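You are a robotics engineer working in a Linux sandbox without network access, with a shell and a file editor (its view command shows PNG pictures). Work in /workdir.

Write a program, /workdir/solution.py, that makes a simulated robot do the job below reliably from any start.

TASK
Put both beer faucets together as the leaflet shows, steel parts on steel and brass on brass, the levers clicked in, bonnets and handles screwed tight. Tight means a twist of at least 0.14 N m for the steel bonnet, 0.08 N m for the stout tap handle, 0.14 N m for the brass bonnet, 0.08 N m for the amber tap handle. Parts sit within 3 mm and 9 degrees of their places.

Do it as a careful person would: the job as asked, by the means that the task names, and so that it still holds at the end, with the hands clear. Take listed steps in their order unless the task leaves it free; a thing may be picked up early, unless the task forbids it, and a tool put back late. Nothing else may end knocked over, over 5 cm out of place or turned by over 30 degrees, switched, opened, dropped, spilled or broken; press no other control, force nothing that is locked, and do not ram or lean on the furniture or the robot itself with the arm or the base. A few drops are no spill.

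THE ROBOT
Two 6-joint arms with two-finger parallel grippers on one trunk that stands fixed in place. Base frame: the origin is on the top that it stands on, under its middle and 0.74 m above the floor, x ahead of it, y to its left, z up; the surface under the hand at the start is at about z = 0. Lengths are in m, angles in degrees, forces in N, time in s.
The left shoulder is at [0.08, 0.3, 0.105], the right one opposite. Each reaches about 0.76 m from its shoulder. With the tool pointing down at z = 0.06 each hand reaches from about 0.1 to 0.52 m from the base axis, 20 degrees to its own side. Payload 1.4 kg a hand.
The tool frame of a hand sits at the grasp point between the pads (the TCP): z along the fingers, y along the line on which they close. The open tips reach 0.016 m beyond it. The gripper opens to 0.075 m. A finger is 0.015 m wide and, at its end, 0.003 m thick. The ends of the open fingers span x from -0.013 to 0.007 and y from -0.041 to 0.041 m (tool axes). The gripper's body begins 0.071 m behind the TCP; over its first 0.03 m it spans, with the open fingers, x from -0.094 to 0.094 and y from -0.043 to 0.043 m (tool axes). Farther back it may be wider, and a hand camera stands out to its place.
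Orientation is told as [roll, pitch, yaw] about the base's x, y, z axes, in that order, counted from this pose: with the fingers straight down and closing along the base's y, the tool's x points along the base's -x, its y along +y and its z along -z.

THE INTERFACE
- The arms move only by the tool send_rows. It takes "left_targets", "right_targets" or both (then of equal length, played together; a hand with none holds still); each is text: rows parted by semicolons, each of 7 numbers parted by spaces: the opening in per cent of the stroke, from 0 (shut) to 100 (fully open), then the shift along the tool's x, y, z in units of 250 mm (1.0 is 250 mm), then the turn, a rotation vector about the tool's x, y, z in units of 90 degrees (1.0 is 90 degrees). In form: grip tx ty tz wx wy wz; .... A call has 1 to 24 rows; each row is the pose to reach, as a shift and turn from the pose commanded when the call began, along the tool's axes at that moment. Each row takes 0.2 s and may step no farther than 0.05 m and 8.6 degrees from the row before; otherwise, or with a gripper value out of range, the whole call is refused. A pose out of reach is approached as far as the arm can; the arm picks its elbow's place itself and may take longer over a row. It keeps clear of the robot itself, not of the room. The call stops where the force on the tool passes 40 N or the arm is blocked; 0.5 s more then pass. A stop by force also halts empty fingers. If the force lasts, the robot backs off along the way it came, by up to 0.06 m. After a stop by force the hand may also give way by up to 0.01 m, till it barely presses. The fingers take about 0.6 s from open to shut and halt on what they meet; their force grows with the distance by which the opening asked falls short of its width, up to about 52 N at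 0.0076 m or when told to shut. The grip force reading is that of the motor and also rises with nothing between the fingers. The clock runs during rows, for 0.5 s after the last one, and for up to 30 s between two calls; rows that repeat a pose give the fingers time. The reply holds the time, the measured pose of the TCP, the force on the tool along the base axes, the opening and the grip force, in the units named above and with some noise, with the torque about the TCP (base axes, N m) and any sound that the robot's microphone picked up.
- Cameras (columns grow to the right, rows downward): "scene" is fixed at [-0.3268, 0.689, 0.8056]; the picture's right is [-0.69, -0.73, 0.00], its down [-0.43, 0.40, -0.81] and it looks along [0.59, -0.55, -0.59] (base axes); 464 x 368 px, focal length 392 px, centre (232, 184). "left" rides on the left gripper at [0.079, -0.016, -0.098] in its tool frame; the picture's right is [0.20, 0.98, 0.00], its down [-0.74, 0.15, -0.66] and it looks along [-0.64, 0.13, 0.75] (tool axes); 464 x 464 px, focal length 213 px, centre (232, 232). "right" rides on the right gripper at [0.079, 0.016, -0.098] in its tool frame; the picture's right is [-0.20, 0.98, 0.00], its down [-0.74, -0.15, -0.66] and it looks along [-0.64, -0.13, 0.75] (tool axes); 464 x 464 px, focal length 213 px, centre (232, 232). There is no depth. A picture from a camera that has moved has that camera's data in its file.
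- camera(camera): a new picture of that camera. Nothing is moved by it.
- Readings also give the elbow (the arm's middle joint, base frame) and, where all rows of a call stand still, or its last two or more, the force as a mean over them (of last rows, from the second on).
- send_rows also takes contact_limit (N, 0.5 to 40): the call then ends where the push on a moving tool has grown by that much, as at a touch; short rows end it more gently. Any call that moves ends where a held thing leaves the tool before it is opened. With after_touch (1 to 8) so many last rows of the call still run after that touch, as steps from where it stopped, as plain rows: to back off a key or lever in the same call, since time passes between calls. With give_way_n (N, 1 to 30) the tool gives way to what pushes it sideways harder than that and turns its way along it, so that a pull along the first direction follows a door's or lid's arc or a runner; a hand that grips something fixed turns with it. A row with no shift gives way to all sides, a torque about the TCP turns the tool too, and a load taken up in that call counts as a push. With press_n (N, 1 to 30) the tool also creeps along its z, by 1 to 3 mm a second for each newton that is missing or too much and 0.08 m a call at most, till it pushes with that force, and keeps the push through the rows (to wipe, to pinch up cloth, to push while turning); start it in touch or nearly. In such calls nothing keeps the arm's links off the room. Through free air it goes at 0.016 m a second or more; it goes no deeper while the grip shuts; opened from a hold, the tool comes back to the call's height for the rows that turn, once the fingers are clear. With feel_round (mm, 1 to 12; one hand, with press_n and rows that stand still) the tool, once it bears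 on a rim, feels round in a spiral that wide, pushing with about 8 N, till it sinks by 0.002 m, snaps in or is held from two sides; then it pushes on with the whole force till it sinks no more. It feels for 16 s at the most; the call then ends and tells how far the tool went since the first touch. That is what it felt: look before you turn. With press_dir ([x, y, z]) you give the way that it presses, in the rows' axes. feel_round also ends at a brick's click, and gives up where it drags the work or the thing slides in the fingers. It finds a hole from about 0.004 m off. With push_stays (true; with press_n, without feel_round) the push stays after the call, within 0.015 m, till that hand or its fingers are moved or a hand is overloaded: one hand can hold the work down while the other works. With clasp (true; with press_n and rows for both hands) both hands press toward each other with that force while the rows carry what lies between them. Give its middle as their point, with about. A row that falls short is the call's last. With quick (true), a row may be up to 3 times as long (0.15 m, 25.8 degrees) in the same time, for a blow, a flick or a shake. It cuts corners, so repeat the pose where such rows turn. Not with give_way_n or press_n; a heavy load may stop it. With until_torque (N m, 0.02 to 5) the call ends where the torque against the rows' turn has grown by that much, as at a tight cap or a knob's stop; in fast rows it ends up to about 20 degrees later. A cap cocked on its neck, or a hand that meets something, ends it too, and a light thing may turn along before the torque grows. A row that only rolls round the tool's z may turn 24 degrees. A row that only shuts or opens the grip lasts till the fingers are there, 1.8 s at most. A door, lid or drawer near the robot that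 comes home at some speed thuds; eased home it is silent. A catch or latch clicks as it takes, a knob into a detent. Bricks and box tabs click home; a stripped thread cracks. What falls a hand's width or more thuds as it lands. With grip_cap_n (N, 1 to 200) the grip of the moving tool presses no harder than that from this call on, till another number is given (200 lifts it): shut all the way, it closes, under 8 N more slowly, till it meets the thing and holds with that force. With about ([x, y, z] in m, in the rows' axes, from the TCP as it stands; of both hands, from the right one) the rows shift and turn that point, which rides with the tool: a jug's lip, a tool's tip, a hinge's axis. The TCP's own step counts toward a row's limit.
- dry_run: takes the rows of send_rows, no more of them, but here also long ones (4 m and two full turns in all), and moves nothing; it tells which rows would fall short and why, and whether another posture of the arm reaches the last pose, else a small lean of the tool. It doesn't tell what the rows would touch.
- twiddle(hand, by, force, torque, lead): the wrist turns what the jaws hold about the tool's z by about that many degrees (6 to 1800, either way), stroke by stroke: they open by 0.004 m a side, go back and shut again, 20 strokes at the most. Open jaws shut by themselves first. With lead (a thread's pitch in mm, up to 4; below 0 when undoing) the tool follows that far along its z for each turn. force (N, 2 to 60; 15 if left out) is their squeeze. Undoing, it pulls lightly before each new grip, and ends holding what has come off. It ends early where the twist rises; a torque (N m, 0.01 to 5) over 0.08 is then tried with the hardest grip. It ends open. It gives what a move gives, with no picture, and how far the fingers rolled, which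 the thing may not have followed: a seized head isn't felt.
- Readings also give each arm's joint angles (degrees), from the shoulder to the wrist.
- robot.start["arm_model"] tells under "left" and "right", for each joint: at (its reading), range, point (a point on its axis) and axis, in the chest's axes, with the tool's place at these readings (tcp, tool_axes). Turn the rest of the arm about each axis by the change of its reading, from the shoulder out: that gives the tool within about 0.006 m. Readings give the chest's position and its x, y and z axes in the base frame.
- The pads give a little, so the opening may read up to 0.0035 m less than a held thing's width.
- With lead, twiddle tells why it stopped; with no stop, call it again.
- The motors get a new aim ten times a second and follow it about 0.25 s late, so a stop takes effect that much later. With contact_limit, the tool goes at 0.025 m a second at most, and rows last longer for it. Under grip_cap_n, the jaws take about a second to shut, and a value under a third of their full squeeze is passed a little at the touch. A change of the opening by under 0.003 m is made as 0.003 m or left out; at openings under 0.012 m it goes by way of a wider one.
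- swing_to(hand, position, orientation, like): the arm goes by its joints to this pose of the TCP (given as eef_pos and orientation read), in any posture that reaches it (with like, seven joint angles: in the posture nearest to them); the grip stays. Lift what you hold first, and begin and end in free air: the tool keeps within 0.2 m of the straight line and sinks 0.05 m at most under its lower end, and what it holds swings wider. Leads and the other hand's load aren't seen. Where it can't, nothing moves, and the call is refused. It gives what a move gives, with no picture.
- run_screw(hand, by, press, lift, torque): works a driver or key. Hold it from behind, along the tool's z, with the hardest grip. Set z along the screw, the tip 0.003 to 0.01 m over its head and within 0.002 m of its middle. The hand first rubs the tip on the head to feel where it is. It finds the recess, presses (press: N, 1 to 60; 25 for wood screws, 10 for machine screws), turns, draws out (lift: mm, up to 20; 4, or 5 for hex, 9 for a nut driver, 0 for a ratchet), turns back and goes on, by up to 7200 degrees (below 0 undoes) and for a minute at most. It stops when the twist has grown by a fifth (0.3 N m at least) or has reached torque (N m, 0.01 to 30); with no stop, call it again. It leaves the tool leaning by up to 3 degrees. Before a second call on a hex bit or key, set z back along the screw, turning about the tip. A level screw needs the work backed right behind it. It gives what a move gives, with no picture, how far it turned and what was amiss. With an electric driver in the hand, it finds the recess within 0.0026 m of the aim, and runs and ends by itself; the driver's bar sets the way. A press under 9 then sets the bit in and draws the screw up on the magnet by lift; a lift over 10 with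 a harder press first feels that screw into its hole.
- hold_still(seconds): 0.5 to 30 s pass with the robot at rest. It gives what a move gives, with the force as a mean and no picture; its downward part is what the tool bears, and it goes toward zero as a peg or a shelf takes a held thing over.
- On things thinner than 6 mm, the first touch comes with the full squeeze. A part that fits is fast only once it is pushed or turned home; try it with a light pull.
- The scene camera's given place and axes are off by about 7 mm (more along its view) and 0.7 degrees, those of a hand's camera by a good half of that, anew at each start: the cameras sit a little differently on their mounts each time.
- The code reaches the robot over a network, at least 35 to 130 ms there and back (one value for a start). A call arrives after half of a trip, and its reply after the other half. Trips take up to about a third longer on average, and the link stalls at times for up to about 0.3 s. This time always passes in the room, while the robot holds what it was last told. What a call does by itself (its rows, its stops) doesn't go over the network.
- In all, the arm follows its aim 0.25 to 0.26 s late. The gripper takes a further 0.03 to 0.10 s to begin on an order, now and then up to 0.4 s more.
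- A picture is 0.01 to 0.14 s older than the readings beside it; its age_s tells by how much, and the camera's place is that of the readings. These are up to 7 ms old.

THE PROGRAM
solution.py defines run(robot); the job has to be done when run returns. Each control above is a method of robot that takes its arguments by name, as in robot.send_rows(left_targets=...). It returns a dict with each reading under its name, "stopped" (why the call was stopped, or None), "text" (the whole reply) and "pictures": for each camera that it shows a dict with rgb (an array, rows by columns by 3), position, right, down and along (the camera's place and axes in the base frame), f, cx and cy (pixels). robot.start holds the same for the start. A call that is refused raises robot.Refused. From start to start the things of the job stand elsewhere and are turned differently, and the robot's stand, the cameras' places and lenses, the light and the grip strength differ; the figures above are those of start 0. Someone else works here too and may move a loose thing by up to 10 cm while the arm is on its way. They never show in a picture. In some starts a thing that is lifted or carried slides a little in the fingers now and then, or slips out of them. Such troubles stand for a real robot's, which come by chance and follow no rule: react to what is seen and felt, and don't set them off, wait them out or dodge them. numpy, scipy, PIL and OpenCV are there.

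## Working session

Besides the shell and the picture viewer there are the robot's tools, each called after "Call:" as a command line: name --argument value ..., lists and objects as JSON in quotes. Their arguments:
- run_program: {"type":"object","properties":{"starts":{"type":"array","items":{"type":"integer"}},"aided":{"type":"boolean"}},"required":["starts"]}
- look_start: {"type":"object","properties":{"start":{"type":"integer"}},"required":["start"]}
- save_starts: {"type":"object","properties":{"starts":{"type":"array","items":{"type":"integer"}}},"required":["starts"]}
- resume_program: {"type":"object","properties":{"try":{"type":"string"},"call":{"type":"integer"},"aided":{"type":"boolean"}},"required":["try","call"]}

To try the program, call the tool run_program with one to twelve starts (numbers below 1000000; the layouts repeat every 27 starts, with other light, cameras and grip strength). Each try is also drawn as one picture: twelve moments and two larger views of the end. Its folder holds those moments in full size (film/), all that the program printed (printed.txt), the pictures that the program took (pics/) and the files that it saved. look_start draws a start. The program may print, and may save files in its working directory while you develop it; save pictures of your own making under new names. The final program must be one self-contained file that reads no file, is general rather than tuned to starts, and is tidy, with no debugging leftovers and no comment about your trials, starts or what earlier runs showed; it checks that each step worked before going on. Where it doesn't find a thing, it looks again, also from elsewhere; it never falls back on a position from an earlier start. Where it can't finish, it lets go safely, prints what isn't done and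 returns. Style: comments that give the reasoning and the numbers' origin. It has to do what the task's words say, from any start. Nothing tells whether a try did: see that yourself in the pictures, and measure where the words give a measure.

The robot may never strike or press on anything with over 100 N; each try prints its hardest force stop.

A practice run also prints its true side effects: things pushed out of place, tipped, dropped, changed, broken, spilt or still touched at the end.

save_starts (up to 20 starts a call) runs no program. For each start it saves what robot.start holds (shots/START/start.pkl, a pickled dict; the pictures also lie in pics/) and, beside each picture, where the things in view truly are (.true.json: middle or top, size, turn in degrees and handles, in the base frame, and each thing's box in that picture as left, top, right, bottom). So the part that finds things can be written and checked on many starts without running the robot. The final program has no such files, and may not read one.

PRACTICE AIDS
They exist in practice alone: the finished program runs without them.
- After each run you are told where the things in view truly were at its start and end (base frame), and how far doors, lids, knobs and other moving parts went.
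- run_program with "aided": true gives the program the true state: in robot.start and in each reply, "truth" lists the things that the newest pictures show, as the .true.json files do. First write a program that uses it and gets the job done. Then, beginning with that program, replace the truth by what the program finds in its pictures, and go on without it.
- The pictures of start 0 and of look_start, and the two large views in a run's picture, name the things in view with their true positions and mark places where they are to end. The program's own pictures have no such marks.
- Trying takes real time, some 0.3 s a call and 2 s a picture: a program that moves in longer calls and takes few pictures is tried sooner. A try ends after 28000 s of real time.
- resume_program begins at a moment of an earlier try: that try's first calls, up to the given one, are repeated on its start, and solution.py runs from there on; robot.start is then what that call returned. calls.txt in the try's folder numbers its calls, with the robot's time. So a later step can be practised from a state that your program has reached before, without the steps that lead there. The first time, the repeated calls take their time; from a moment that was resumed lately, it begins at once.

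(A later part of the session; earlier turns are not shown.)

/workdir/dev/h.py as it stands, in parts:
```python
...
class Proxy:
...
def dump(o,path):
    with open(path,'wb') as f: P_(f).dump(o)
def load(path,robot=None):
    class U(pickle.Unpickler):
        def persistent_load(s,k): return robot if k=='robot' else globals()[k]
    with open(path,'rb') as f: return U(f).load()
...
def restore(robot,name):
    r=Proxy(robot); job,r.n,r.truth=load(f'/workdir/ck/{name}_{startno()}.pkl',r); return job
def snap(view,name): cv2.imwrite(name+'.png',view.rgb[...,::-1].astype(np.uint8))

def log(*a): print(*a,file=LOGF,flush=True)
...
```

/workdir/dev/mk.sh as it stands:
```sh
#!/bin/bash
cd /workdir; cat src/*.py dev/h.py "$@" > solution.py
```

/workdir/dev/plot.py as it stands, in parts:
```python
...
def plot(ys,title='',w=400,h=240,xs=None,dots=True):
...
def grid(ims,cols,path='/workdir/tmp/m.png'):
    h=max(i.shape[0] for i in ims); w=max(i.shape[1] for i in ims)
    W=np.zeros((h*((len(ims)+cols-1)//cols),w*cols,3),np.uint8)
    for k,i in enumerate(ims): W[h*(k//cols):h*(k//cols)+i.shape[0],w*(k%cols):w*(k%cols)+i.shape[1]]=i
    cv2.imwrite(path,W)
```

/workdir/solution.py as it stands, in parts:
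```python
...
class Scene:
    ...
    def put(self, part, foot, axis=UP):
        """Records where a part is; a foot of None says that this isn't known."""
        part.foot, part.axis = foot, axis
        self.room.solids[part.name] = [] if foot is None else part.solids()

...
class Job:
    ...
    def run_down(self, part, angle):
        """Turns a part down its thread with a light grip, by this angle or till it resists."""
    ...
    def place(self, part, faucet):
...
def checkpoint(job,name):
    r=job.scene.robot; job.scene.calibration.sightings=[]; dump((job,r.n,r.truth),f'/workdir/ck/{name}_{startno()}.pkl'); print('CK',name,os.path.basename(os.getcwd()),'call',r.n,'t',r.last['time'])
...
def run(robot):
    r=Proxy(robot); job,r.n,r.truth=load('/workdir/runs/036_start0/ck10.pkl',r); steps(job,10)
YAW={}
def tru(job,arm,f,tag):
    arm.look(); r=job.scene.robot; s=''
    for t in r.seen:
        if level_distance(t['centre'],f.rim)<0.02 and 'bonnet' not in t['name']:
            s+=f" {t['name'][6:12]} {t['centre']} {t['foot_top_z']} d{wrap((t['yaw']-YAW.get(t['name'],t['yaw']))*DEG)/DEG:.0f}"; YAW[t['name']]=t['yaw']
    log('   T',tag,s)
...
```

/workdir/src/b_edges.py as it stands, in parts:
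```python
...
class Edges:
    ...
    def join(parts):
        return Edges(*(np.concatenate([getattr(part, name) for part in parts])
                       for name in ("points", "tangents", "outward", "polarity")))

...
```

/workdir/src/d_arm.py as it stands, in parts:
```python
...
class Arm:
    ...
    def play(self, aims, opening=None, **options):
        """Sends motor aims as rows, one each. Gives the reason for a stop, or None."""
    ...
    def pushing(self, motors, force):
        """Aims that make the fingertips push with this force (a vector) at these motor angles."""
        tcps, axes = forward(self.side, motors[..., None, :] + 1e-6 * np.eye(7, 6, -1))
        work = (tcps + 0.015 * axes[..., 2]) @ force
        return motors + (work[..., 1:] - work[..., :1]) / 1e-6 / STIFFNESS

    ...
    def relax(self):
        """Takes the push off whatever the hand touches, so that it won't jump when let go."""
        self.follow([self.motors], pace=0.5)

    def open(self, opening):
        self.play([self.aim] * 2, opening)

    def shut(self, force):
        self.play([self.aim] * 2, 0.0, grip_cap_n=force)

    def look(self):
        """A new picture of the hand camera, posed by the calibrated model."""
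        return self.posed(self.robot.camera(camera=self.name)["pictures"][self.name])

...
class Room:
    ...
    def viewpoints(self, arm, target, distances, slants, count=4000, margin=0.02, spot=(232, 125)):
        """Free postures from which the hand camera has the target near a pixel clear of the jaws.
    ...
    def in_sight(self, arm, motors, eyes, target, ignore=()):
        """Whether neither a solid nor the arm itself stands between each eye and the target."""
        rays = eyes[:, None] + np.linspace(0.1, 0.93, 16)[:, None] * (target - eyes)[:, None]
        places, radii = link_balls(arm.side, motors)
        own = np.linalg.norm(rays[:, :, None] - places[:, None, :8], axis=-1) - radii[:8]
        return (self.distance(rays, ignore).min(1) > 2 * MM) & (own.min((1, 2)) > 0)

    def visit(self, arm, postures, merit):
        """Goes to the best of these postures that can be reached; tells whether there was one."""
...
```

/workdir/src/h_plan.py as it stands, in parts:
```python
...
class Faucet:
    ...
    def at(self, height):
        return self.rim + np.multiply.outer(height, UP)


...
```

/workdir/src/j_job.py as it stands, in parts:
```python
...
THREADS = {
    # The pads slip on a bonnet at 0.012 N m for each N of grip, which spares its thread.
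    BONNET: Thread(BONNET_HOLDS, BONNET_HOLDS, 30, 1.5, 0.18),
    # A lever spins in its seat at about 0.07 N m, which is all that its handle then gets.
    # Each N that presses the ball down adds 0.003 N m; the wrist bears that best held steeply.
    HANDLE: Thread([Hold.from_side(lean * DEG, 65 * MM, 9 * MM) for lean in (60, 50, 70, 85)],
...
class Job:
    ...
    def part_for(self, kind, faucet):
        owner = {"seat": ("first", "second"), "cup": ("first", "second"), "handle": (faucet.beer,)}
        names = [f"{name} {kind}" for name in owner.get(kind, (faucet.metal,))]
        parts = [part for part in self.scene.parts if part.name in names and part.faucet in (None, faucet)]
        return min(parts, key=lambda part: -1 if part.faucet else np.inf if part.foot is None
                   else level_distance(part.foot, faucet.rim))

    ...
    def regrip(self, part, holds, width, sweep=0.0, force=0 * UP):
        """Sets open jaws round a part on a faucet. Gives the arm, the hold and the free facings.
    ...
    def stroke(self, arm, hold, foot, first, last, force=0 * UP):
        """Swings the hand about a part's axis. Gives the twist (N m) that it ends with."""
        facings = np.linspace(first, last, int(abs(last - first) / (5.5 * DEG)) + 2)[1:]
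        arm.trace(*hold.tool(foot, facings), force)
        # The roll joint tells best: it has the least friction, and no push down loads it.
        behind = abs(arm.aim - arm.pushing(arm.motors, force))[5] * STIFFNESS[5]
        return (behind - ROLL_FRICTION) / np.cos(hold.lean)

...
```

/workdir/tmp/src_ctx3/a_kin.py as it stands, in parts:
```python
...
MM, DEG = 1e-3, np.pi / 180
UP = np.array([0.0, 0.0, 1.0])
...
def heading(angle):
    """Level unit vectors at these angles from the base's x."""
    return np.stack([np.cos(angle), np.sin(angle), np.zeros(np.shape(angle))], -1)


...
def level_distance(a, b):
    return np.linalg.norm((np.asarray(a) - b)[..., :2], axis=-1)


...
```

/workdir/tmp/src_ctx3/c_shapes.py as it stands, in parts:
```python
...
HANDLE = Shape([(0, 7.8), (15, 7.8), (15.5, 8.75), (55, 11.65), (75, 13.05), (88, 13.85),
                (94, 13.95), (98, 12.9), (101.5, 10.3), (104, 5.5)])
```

View /workdir/tmp/m.png

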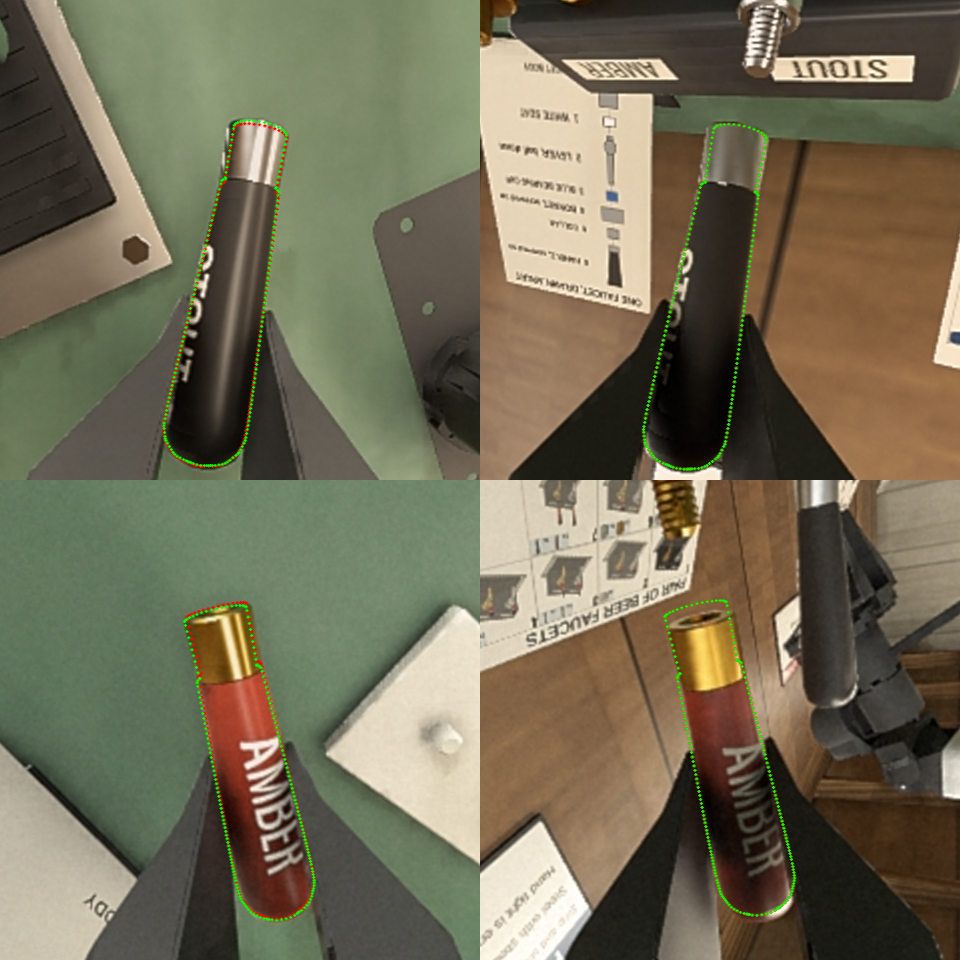

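View /workdir/runs/047_start0/film.png

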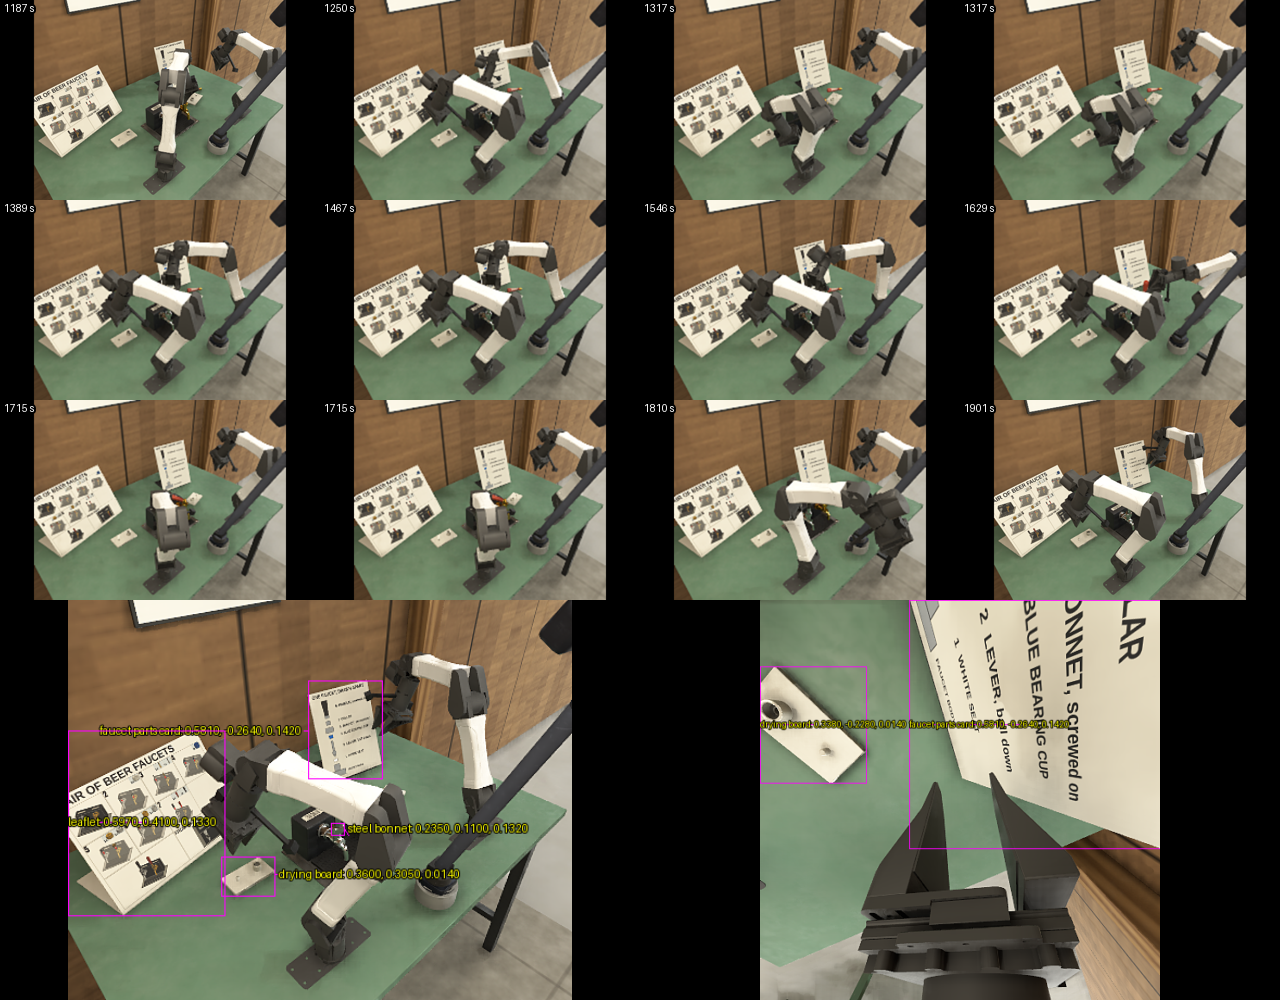

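```bash
cd /workdir && cat > dev/x4.py <<'EOT'
def run(robot):
    r=Proxy(robot); job,r.n,r.truth=load('/workdir/runs/047_start0/ck11.pkl',r); f=job.faucets[0]; part=job.part_for('handle',f); foot=part.foot
    arm,hold,F=job.regrip(part,THREADS[HANDLE].firm_holds,28*MM,45*DEG,-22*UP); log(arm.name,hold.lean/DEG,F/DEG); at=[F[0]]; other=job.arms[-arm.side]; op=arm.opening
    # the other camera watches the gap over the collar
    P,E=job.room.viewpoints(other,f.at(23*MM),(0.14,0.22),(70*DEG,90*DEG),40000,0.03); ok=job.room.in_sight(other,P,E,f.at(23*MM),[p.name for p in job.scene.parts]); log(len(P),ok.sum()); job.room.visit(other,P[ok],-abs(E[ok,2]-f.at(23*MM)[2]))
    def show(tag):
        Y={}
        for a in (other,arm):
            v=a.look()
            if a is other: snap(v,f'{r.n:04d}_side')
            for t in r.seen:
                if level_distance(t['centre'],f.rim)<0.02: Y[t['name'].split()[-1]]=t
        log(tag,'rel',Y['handle']['yaw']-Y['lever']['yaw'] if 'lever' in Y else None,[(k,t['yaw'],t['tilt']) for k,t in Y.items() if k!='bonnet'],Y['handle']['centre'])
    def turn_(cw,push=0,side=0,across=0):
        a,b=(F[0],F[-1])[::1 if cw else -1]; job.stroke(arm,hold,foot,at[0],a); arm.shut(52); at[0]=b
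        m=(a+b)/2; force=side*heading(m)+across*heading(m+np.pi/2)-push*UP
        arm.play([arm.pushing(arm.motors,s*force) for s in np.linspace(0,1,8)]); S=np.linspace(a,b,4)
        tw=[job.stroke(arm,hold,foot,*e,force) for e in zip(S,S[1:])]; arm.relax(); arm.open(op)
        show(f"{'cw' if cw else 'ccw'} push {push} side {side} across {across} tw {np.round(tw,2)}")
    show('start')
    for kw in[{},{},dict(push=10),dict(push=20),dict(push=10,side=3),dict(push=10,side=6)]: turn_(False,**kw)
    for kw in[{},{},{},{},{},dict(push=10),dict(push=20),dict(side=3),dict(side=6),dict(push=10,side=6)]: turn_(True,**kw)
EOT
dev/mk.sh dev/x4.py
```

```text
(no output)
```

Call:
resume_program --try "047_start0" --call 885 --aided true

```text
start 0: the program ran to its end; ended at 1792 s after 170 calls; force stops 0; side effects: none; picture: runs/048_start0/film.png
truly, at the start (base frame, m): bearing cup middle [0.45, 0.145, 0.006], turned -171.0 degrees; lever seat middle [0.326, -0.376, 0.005], turned -149.0 degrees; steel lever middle [0.339, -0.099, 0.009], turned -74.0 degrees; steel bonnet middle [0.179, -0.209, 0.009], turned 149.0 degrees; stout tap handle middle [0.168, 0.202, 0.012], turned -19.0 degrees; brass lever middle [0.295, 0.218, 0.007], turned -65.0 degrees; brass bonnet middle [0.394, 0.18, 0.009], turned -73.0 degrees; amber tap handle middle [0.402, -0.305, 0.011], turned -30.0 degrees; drying board middle [0.36, 0.305, 0.014], turned -90.0 degrees; drying board middle [0.338, -0.228, 0.014], turned -76.0 degrees; faucet parts card middle [0.581, -0.264, 0.142], turned -99.0 degrees; leaflet middle [0.597, 0.41, 0.133], turned -77.0 degrees
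truly, at the end (base frame, m): steel collar middle [0.235, 0.111, 0.147], turned -163.0 degrees; brass collar middle [0.235, -0.011, 0.147], turned 72.0 degrees; steel bonnet middle [0.235, 0.11, 0.132], turned 166.0 degrees; stout tap handle middle [0.235, 0.111, 0.206], turned -74.0 degrees; brass lever middle [0.235, -0.01, 0.136], turned 150.0 degrees; brass bonnet middle [0.235, -0.01, 0.132], turned -110.0 degrees; amber tap handle middle [0.402, -0.305, 0.011], turned -30.0 degrees; drying board middle [0.36, 0.305, 0.014], turned -90.0 degrees; drying board middle [0.338, -0.228, 0.014], turned -76.0 degrees
```

```bash
cd /workdir && cat $(ls -d runs/* | tail -1)/log.txt | sed 's/  */ /g' | cut -c1-200
```

```text
right 38.0 [82.5 75. 67.5 60. 52.5 45. 37.5]
27 27
start rel None [('collar', -117.0, 0), ('handle', 105.0, 1)] [0.235, 0.109, 0.206]
ccw push 0 side 0 across 0 tw [0.02 0.07 0.07] rel None [('collar', -96.0, 0), ('handle', 150.0, 1)] [0.235, 0.109, 0.206]
ccw push 0 side 0 across 0 tw [0.01 0.04 0.04] rel None [('collar', -90.0, 0), ('handle', -166.0, 0)] [0.235, 0.11, 0.206]
ccw push 10 side 0 across 0 tw [0.18 0.21 0.21] rel None [('collar', -65.0, 0), ('handle', -123.0, 0)] [0.235, 0.11, 0.206]
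ccw push 20 side 0 across 0 tw [0.16 0.18 0.21] rel None [('collar', -21.0, 0), ('handle', -78.0, 0)] [0.235, 0.11, 0.206]
ccw push 10 side 3 across 0 tw [0.15 0.14 0.19] rel None [('collar', -12.0, 0), ('handle', -34.0, 1)] [0.236, 0.111, 0.206]
ccw push 10 side 6 across 0 tw [0.08 0.19 0.25] rel None [('collar', -7.0, 0), ('handle', 11.0, 1)] [0.235, 0.111, 0.206]
cw push 0 side 0 across 0 tw [0. 0.01 0. ] rel None [('collar', -7.0, 0), ('handle', -34.0, 0)] [0.235, 0.111, 0.206]
cw push 0 side 0 across 0 tw [-0.01 0.1 0.06] rel None [('collar', -9.0, 0), ('handle', -78.0, 0)] [0.235, 0.111, 0.206]
cw push 0 side 0 across 0 tw [0.04 0.05 0.11] rel None [('collar', -17.0, 0), ('handle', -121.0, 1)] [0.235, 0.111, 0.206]
cw push 0 side 0 across 0 tw [-0. 0.05 0.04] rel None [('collar', -23.0, 0), ('handle', -166.0, 1)] [0.235, 0.111, 0.206]
cw push 0 side 0 across 0 tw [0.03 0.07 0.1 ] rel None [('collar', -31.0, 0), ('handle', 149.0, 0)] [0.235, 0.111, 0.206]
cw push 10 side 0 across 0 tw [0.15 0.1 0.15] rel None [('collar', -70.0, 0), ('handle', 105.0, 0)] [0.235, 0.111, 0.206]
cw push 20 side 0 across 0 tw [0.22 0.16 0.19] rel None [('collar', -106.0, 0), ('handle', 61.0, 0)] [0.235, 0.111, 0.206]
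cw push 0 side 3 across 0 tw [0.16 0.15 0.2 ] rel None [('collar', -123.0, 0), ('handle', 15.0, 2)] [0.237, 0.111, 0.206]
cw push 0 side 6 across 0 tw [0.11 0.23 0.24] rel None [('collar', -136.0, 0), ('handle', -30.0, 1)] [0.236, 0.111, 0.207]
cw push 10 side 6 across 0 tw [0.19 0.28 0.42] rel None [('collar', -163.0, 0), ('handle', -74.0, 1)] [0.235, 0.111, 0.206]
```

```bash
cd /workdir && python3 - <<'EOT'
import cv2,glob,sys
sys.path.insert(0,'dev'); import plot
fs=sorted(glob.glob('runs/048_start0/*_side.png'))
ims=[cv2.resize(cv2.imread(fs[k])[75:175,182:282],None,fx=4,fy=4,interpolation=cv2.INTER_CUBIC) for k in (0,6,11,14,16)]
ims.append(cv2.resize(cv2.imread('runs/047_start0/0885_done.png'),(400,400)))
plot.grid(ims,3)
EOT
```

```text
(no output)
```

View /workdir/tmp/m.png

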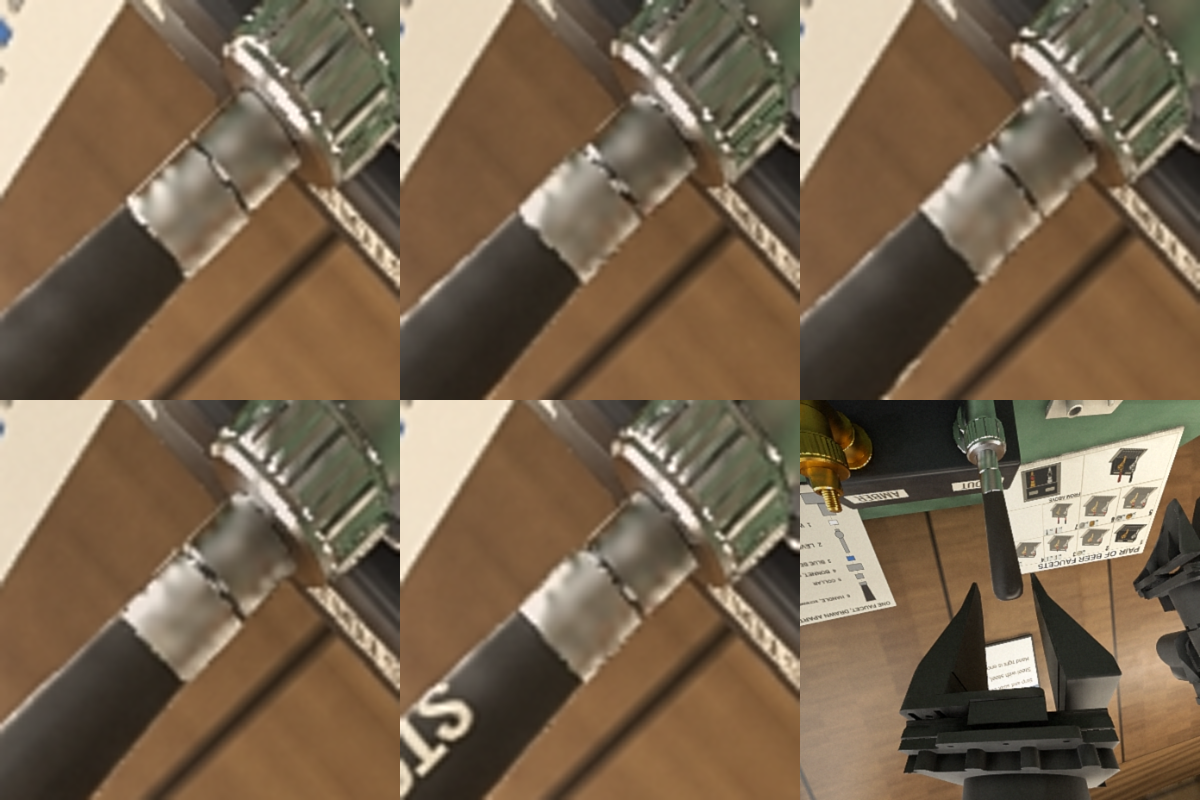

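```bash
cd /workdir && cat > dev/x4.py <<'EOT'
def trial(job,f,part,plan):
    r=job.scene.robot; foot=part.foot
    def show(tag):
        Y={t['name'].split()[-1]:t for t in r.seen if level_distance(t['centre'],f.rim)<0.02}
        log(tag,'rel',(Y['handle']['yaw']-Y['lever']['yaw'])%360 if 'lever' in Y else None,[(k[:3],int(t['yaw']),t['tilt'],t['foot_top_z']) for k,t in Y.items() if k!='bonnet'])
    show('down')
    arm,hold,F=job.regrip(part,THREADS[HANDLE].firm_holds,28*MM,45*DEG,-22*UP); log(arm.name,hold.lean/DEG,F/DEG); at=[F[0]]; op=arm.opening
    def turn_(cw=1,push=0,side=0,across=0):
        a,b=(F[0],F[-1])[::1 if cw else -1]; job.stroke(arm,hold,foot,at[0],a); arm.shut(52); at[0]=b
        m=(a+b)/2; force=side*heading(m)+across*heading(m+np.pi/2)-push*UP
        arm.play([arm.pushing(arm.motors,s*force) for s in np.linspace(0,1,8)]); S=np.linspace(a,b,4)
        tw=[job.stroke(arm,hold,foot,*e,force) for e in zip(S,S[1:])]
        show(f"{'cw' if cw else 'ccw'} push {push} side {side} ac {across} tw {np.round(tw,2)}"); arm.relax(); arm.open(op)
    for kw in plan: turn_(**kw)
    show('end')
def run(robot):
    r=Proxy(robot); job,r.n,r.truth=load('/workdir/runs/036_start0/ck10.pkl',r); f=job.faucets[0]; part=job.part_for('handle',f)
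    job.place(part,f); job.scene.put(part,f.at(25*MM)); job.run_down(part,850*DEG); job.scene.put(part,f.at(23.3*MM)); checkpoint(job,'down')
    trial(job,f,part,[{}]*5+[dict(push=10),dict(push=20),dict(side=1.5),dict(side=3),dict(side=4.5),dict(side=6),dict(push=10,side=6),dict(push=-4),dict(push=-8)])
EOT
dev/mk.sh dev/x4.py; echo 'HOOKS["over"]=lambda job,f: job.hands.arm.look()' >> solution.py
```

```text
(no output)
```

Call:
resume_program --try "036_start0" --call 754 --aided true

```text
start 0: the program ran to its end; ended at 1668 s after 199 calls; force stops 0; side effects: none; picture: runs/049_start0/film.png
truly, at the start (base frame, m): bearing cup middle [0.45, 0.145, 0.006], turned -171.0 degrees; lever seat middle [0.326, -0.376, 0.005], turned -149.0 degrees; steel lever middle [0.339, -0.099, 0.009], turned -74.0 degrees; steel bonnet middle [0.179, -0.209, 0.009], turned 149.0 degrees; stout tap handle middle [0.168, 0.202, 0.012], turned -19.0 degrees; brass lever middle [0.295, 0.218, 0.007], turned -65.0 degrees; brass bonnet middle [0.394, 0.18, 0.009], turned -73.0 degrees; amber tap handle middle [0.402, -0.305, 0.011], turned -30.0 degrees; drying board middle [0.36, 0.305, 0.014], turned -90.0 degrees; drying board middle [0.338, -0.228, 0.014], turned -76.0 degrees; faucet parts card middle [0.581, -0.264, 0.142], turned -99.0 degrees; leaflet middle [0.597, 0.41, 0.133], turned -77.0 degrees
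truly, at the end (base frame, m): steel collar middle [0.235, 0.111, 0.147], turned -164.0 degrees; brass collar middle [0.235, -0.011, 0.147], turned 72.0 degrees; steel lever middle [0.235, 0.11, 0.137], turned 41.0 degrees; steel bonnet middle [0.235, 0.11, 0.132], turned 166.0 degrees; stout tap handle middle [0.235, 0.111, 0.207], turned 123.0 degrees; brass lever middle [0.235, -0.01, 0.136], turned 150.0 degrees; brass bonnet middle [0.235, -0.01, 0.132], turned -110.0 degrees; amber tap handle middle [0.402, -0.305, 0.011], turned -30.0 degrees; drying board middle [0.36, 0.305, 0.014], turned -90.0 degrees; leaflet middle [0.597, 0.41, 0.133], turned -77.0 degrees; drying board middle [0.338, -0.228, 0.014], turned -76.0 degrees
CK down 049_start0 call 834 t 1482.8
```

```bash
cd /workdir && cat $(ls -d runs/* | tail -1)/log.txt | sed 's/  */ /g' | cut -c1-200 | tail -20
```

```text
left 130 twist 0.08 width 25.6 
left 10 twist 0.04 width 24.8 
left -110 twist 0.04 width 24.8 
down rel 143.0 [('col', 1, 0, [0.14, 0.154]), ('lev', -116, 1, [0.105, 0.167]), ('han', 27, 1, [0.154, 0.258])]
right 38.0 [82.5 75. 67.5 60. 52.5 45. 37.5]
cw push 0 side 0 ac 0 tw [-0.02 -0.03 0.03] rel 99.0 [('col', -15, 0, [0.14, 0.154]), ('lev', -117, 0, [0.105, 0.167]), ('han', -18, 0, [0.154, 0.258])]
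cw push 0 side 0 ac 0 tw [0.03 0.1 0.08] rel 91.0 [('col', -16, 0, [0.14, 0.154]), ('lev', -153, 0, [0.105, 0.167]), ('han', -62, 0, [0.154, 0.258])]
cw push 0 side 0 ac 0 tw [0.01 0.03 0.06] rel 90.0 [('col', -19, 0, [0.14, 0.154]), ('lev', 163, 0, [0.105, 0.167]), ('han', -107, 0, [0.154, 0.258])]
cw push 0 side 0 ac 0 tw [0.07 0.06 0.09] rel 91.0 [('col', -21, 0, [0.14, 0.154]), ('lev', 118, 0, [0.105, 0.167]), ('han', -151, 0, [0.154, 0.258])]
cw push 0 side 0 ac 0 tw [0.02 0.04 0.06] rel 90.0 [('col', -23, 0, [0.14, 0.154]), ('lev', 74, 0, [0.105, 0.167]), ('han', 164, 0, [0.154, 0.258])]
cw push 10 side 0 ac 0 tw [0.1 0.16 0.07] rel 91.0 [('col', -60, 0, [0.14, 0.154]), ('lev', 29, 0, [0.105, 0.167]), ('han', 120, 0, [0.154, 0.258])]
cw push 20 side 0 ac 0 tw [0.16 0.19 0.14] rel 90.0 [('col', -81, 0, [0.14, 0.154]), ('lev', -15, 0, [0.105, 0.167]), ('han', 75, 0, [0.154, 0.258])]
cw push 0 side 1.5 ac 0 tw [0.07 0.1 0.1 ] rel 90.0 [('col', -97, 0, [0.14, 0.154]), ('lev', -60, 2, [0.105, 0.167]), ('han', 30, 2, [0.154, 0.259])]
cw push 0 side 3 ac 0 tw [0.03 0.11 0.15] rel 90.0 [('col', -127, 0, [0.14, 0.154]), ('lev', -104, 2, [0.105, 0.167]), ('han', -14, 2, [0.154, 0.259])]
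cw push 0 side 4.5 ac 0 tw [0.18 0.17 0.28] rel 81.0 [('col', -137, 0, [0.14, 0.154]), ('lev', -140, 3, [0.105, 0.168]), ('han', -59, 4, [0.153, 0.259])]
cw push 0 side 6 ac 0 tw [0.13 0.18 0.23] rel 82.0 [('col', -147, 0, [0.14, 0.154]), ('lev', 175, 4, [0.105, 0.168]), ('han', -103, 4, [0.153, 0.26])]
cw push 10 side 6 ac 0 tw [0.21 0.37 0.36] rel 81.0 [('col', -164, 4, [0.14, 0.155]), ('lev', 131, 4, [0.105, 0.167]), ('han', -148, 4, [0.153, 0.259])]
cw push -4 side 0 ac 0 tw [0.03 0.07 0.05] rel 81.0 [('col', -164, 0, [0.14, 0.154]), ('lev', 86, 0, [0.106, 0.168]), ('han', 167, 0, [0.155, 0.259])]
cw push -8 side 0 ac 0 tw [0.07 0.05 0.05] rel 81.0 [('col', -164, 0, [0.14, 0.154]), ('lev', 42, 0, [0.106, 0.168]), ('han', 123, 0, [0.155, 0.259])]
end rel 82.0 [('col', -164, 0, [0.14, 0.154]), ('lev', 41, 0, [0.106, 0.168]), ('han', 123, 0, [0.155, 0.259])]
```

```bash
cd /workdir && cat > dev/x4.py <<'EOT'
def run(robot):
    job=restore(robot,'down'); r=job.scene.robot; f=job.faucets[0]; part=job.part_for('handle',f); foot=part.foot; D=[]
    def state():
        Y={t['name'].split()[-1]:t for t in r.seen if level_distance(t['centre'],f.rim)<0.02}
        return (Y['handle']['yaw']-Y['lever']['yaw'])%360,Y['collar']['yaw'],Y['lever']['tilt'],Y['lever']['foot_top_z'][0]
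    arm,hold,F=job.regrip(part,THREADS[HANDLE].firm_holds[:1],28*MM,45*DEG); log(arm.name,hold.lean/DEG,F/DEG); at=[F[0]]; op=arm.opening
    def turn_(cw=1,pull=0,side=0,grip=52,n=10):
        a,b=(F[0],F[-1])[::1 if cw else -1]; job.stroke(arm,hold,foot,at[0],a); at[0]=b
        if grip: arm.shut(grip)
        force=lambda m: side*heading(m)+pull*UP
        arm.play([arm.pushing(arm.motors,s*force(a)) for s in np.linspace(0,1,8)]); S=np.linspace(a,b,n+1); out=[]
        for u,v in zip(S,S[1:]):
            tw=job.stroke(arm,hold,foot,u,v,force(v)); out.append((tw,*state(),arm.reply[arm.name+'_torque'][2]))
        out=np.array(out); D.append((cw,pull,side,grip,out))
        log('cw' if cw else 'ccw','pull',pull,'side',side,'g',grip,'tw',np.round(out[:,0],2),'rel',out[:,1].astype(int),'col',out[0,2],out[-1,2],'tilt',out[-1,3],'z',out[-1,4],''.join(arm.heard[-12:])); arm.relax(); arm.open(op)
    turn_(1,grip=0); turn_(0,grip=0)
    for k in range(3): turn_(1); turn_(0)
    turn_(1); turn_(1); turn_(1)
    for side in (3,5,7,9): turn_(1,3,side)
    turn_(0,3,9); turn_(0,3,9); turn_(1,1); turn_(1,1); turn_(1,1); turn_(1,3,-7); turn_(1,-5)
    dump(D,'D.pkl')
EOT
dev/mk.sh dev/x4.py
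```

```text
(no output)
```

Call:
resume_program --try "049_start0" --call 834 --aided true

```text
start 0: the program ran to its end; ended at 1850 s after 336 calls; force stops 0; side effects: none; picture: runs/050_start0/film.png
truly, at the start (base frame, m): bearing cup middle [0.45, 0.145, 0.006], turned -171.0 degrees; lever seat middle [0.326, -0.376, 0.005], turned -149.0 degrees; steel lever middle [0.339, -0.099, 0.009], turned -74.0 degrees; steel bonnet middle [0.179, -0.209, 0.009], turned 149.0 degrees; stout tap handle middle [0.168, 0.202, 0.012], turned -19.0 degrees; brass lever middle [0.295, 0.218, 0.007], turned -65.0 degrees; brass bonnet middle [0.394, 0.18, 0.009], turned -73.0 degrees; amber tap handle middle [0.402, -0.305, 0.011], turned -30.0 degrees; drying board middle [0.36, 0.305, 0.014], turned -90.0 degrees; drying board middle [0.338, -0.228, 0.014], turned -76.0 degrees; faucet parts card middle [0.581, -0.264, 0.142], turned -99.0 degrees; leaflet middle [0.597, 0.41, 0.133], turned -77.0 degrees
truly, at the end (base frame, m): stout tap handle middle [0.235, 0.111, 0.206], turned -53.0 degrees; brass bonnet middle [0.235, -0.01, 0.132], turned -110.0 degrees; amber tap handle middle [0.402, -0.305, 0.011], turned -30.0 degrees; drying board middle [0.338, -0.228, 0.014], turned -76.0 degrees; faucet parts card middle [0.581, -0.264, 0.142], turned -99.0 degrees; drying board middle [0.36, 0.305, 0.014], turned -90.0 degrees
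```

```bash
cd /workdir && cat $(ls -d runs/* | tail -1)/log.txt | sed 's/  */ /g' | cut -c1-220 | tail -24
```

```text
left 32.0 [-22.5 -30. -37.5 -45. -52.5 -60. -67.5]
cw pull 0 side 0 g 0 tw [ 0.01 0. -0.06 -0.02 -0.05 -0. 0.03 -0.03 -0.03 -0.03] rel [143 143 143 143 143 143 143 143 143 143] col 3.0 3.0 tilt 1.0 z 0.105 
ccw pull 0 side 0 g 0 tw [-0.02 0.03 -0.03 0.06 -0.04 -0.03 -0.06 -0.04 -0.06 -0.06] rel [143 143 143 143 143 143 143 143 143 143] col 3.0 3.0 tilt 1.0 z 0.105 
cw pull 0 side 0 g 52 tw [-0.05 -0.04 -0.01 0.03 -0.05 -0.07 0.03 0.03 0.03 0.02] rel [139 134 130 125 121 116 112 108 103 98] col 3.0 3.0 tilt 0.0 z 0.105 
ccw pull 0 side 0 g 52 tw [ 0.01 -0.01 0.05 0.05 0.03 0.04 0. 0.07 0. 0.02] rel [103 108 112 117 121 126 130 135 139 144] col 3.0 3.0 tilt 1.0 z 0.105 
cw pull 0 side 0 g 52 tw [ 0.01 0.04 -0.02 0.08 0.05 -0.04 0.05 -0. 0.09 0.04] rel [139 135 130 126 122 117 113 108 105 100] col 3.0 3.0 tilt 0.0 z 0.105 
ccw pull 0 side 0 g 52 tw [-0.02 -0.01 0.02 0.01 0.04 0.02 0.01 0.03 0.01 0.07] rel [105 108 112 117 121 126 130 135 139 144] col 3.0 3.0 tilt 1.0 z 0.105 
cw pull 0 side 0 g 52 tw [-0.04 -0.03 0.06 0. -0.02 0.04 -0.02 0.01 -0.05 -0.01] rel [139 135 131 126 121 117 112 108 103 99] col 3.0 3.0 tilt 1.0 z 0.105 
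ccw pull 0 side 0 g 52 tw [-0.06 -0.01 -0.05 -0.04 0.01 0.01 0.02 -0.02 -0.07 0.01] rel [104 108 113 117 121 126 130 135 140 144] col 3.0 3.0 tilt 0.0 z 0.105 
cw pull 0 side 0 g 52 tw [ 0.01 0.02 0.04 0.05 0.05 0.05 0.04 0.04 -0.01 0.03] rel [139 135 130 126 122 117 113 108 103 100] col 3.0 3.0 tilt 0.0 z 0.105 
cw pull 0 side 0 g 52 tw [ 0.08 0.07 0.08 0.07 0.04 0.04 -0.02 0.05 0.04 0.07] rel [96 91 87 82 78 73 68 64 60 57] col 3.0 3.0 tilt 0.0 z 0.105 
cw pull 0 side 0 g 52 tw [0.07 0.15 0.07 0.14 0.11 0.09 0.04 0.05 0.09 0.12] rel [57 57 57 57 56 57 57 56 56 57] col 3.0 3.0 tilt 0.0 z 0.105 
cw pull 3 side 3 g 52 tw [0.07 0.09 0.12 0.09 0.13 0.11 0.08 0.16 0.11 0.12] rel [57 56 57 56 57 54 54 53 54 53] col 3.0 3.0 tilt 2.0 z 0.106 
cw pull 3 side 5 g 52 tw [0.13 0.11 0.14 0.24 0.21 0.16 0.18 0.18 0.14 0.18] rel [51 49 47 47 47 47 46 46 46 46] col 3.0 3.0 tilt 3.0 z 0.106 
cw pull 3 side 7 g 52 tw [0.13 0.17 0.18 0.22 0.21 0.17 0.21 0.23 0.15 0.19] rel [46 46 46 45 43 42 42 41 42 41] col 1.0 1.0 tilt 4.0 z 0.106 
cw pull 3 side 9 g 52 tw [0.16 0.24 0.15 0.21 0.24 0.18 0.25 0.12 0.13 0.27] rel [41 40 38 36 36 36 36 36 36 36] col 0.0 -1.0 tilt 4.0 z 0.106 
ccw pull 3 side 9 g 52 tw [0.13 0.13 0.15 0.11 0.15 0.13 0.16 0.08 0.11 0.08] rel [36 36 38 42 45 49 54 59 63 68] col -1.0 0.0 tilt 5.0 z 0.106 
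ccw pull 3 side 9 g 52 tw [-0.02 -0.05 -0.06 -0.04 -0.02 -0.04 -0.04 -0.02 0.01 0.02] rel [ 73 78 82 87 91 96 101 106 111 115] col -1.0 -1.0 tilt 4.0 z 0.106 
cw pull 1 side 0 g 52 tw [0.05 0.12 0.02 0.02 0.06 0.12 0.07 0.07 0.13 0.05] rel [111 107 102 98 94 89 85 80 77 72] col -2.0 -2.0 tilt 0.0 z 0.106 
cw pull 1 side 0 g 52 tw [-0.02 0.01 0.09 0.11 0.01 0.06 0.04 0.06 0.13 0.04] rel [68 64 60 57 56 56 55 55 55 55] col -2.0 -2.0 tilt 1.0 z 0.106 
cw pull 1 side 0 g 52 tw [0.07 0.05 0.07 0.11 0.08 0.08 0.08 0.01 0.04 0.02] rel [55 55 55 55 54 54 54 54 54 55] col -2.0 -3.0 tilt 1.0 z 0.106 
cw pull 3 side -7 g 52 tw [0.07 0.08 0.08 0.13 0.1 0.06 0.09 0.09 0.12 0.07] rel [52 48 46 47 46 47 46 46 45 43] col -3.0 -3.0 tilt 4.0 z 0.106 
cw pull -5 side 0 g 52 tw [0.02 0.07 0.09 0.13 0.13 0.03 0.06 0.07 0.04 0.12] rel [43 43 43 43 43 43 43 43 43 43] col -6.0 -16.0 tilt 1.0 z 0.105 
```

```bash
cd /workdir; ls; wc -l src/*; ls dev
```

```text
__pycache__
ck
dev
pics
runs
shots
solution.py
src
start0
tmp
   151 src/a_kin.py
   184 src/b_edges.py
   207 src/c_models.py
    97 src/c_shapes.py
   397 src/d_arm.py
   158 src/e_calib.py
   297 src/f_find.py
   207 src/g_scene.py
   207 src/h_plan.py
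   173 src/i_hands.py
   308 src/j_job.py
  2386 total
an1.py
an10.py
an11.py
an12.py
an2.py
an3.py
an4.py
an5.py
an6.py
an7.py
an8.py
an9.py
base0.py
dry.py
dry2.py
errfit.py
g1.py
gfit.py
h.py
kba.py
kba2.py
kin.py
kp.py
lib.py
mk.sh
mont.py
ortho.py
plot.py
r1.py
reach.py
res.sh
sba.py
sfit.py
sfit2.py
sfm.py
shp.py
shp2.py
sub.py
t1.py
t2.py
t3.py
t4.py
t_cal.py
t_sur.py
x0.py
x1.py
x2.py
x3.py
x4.py
```

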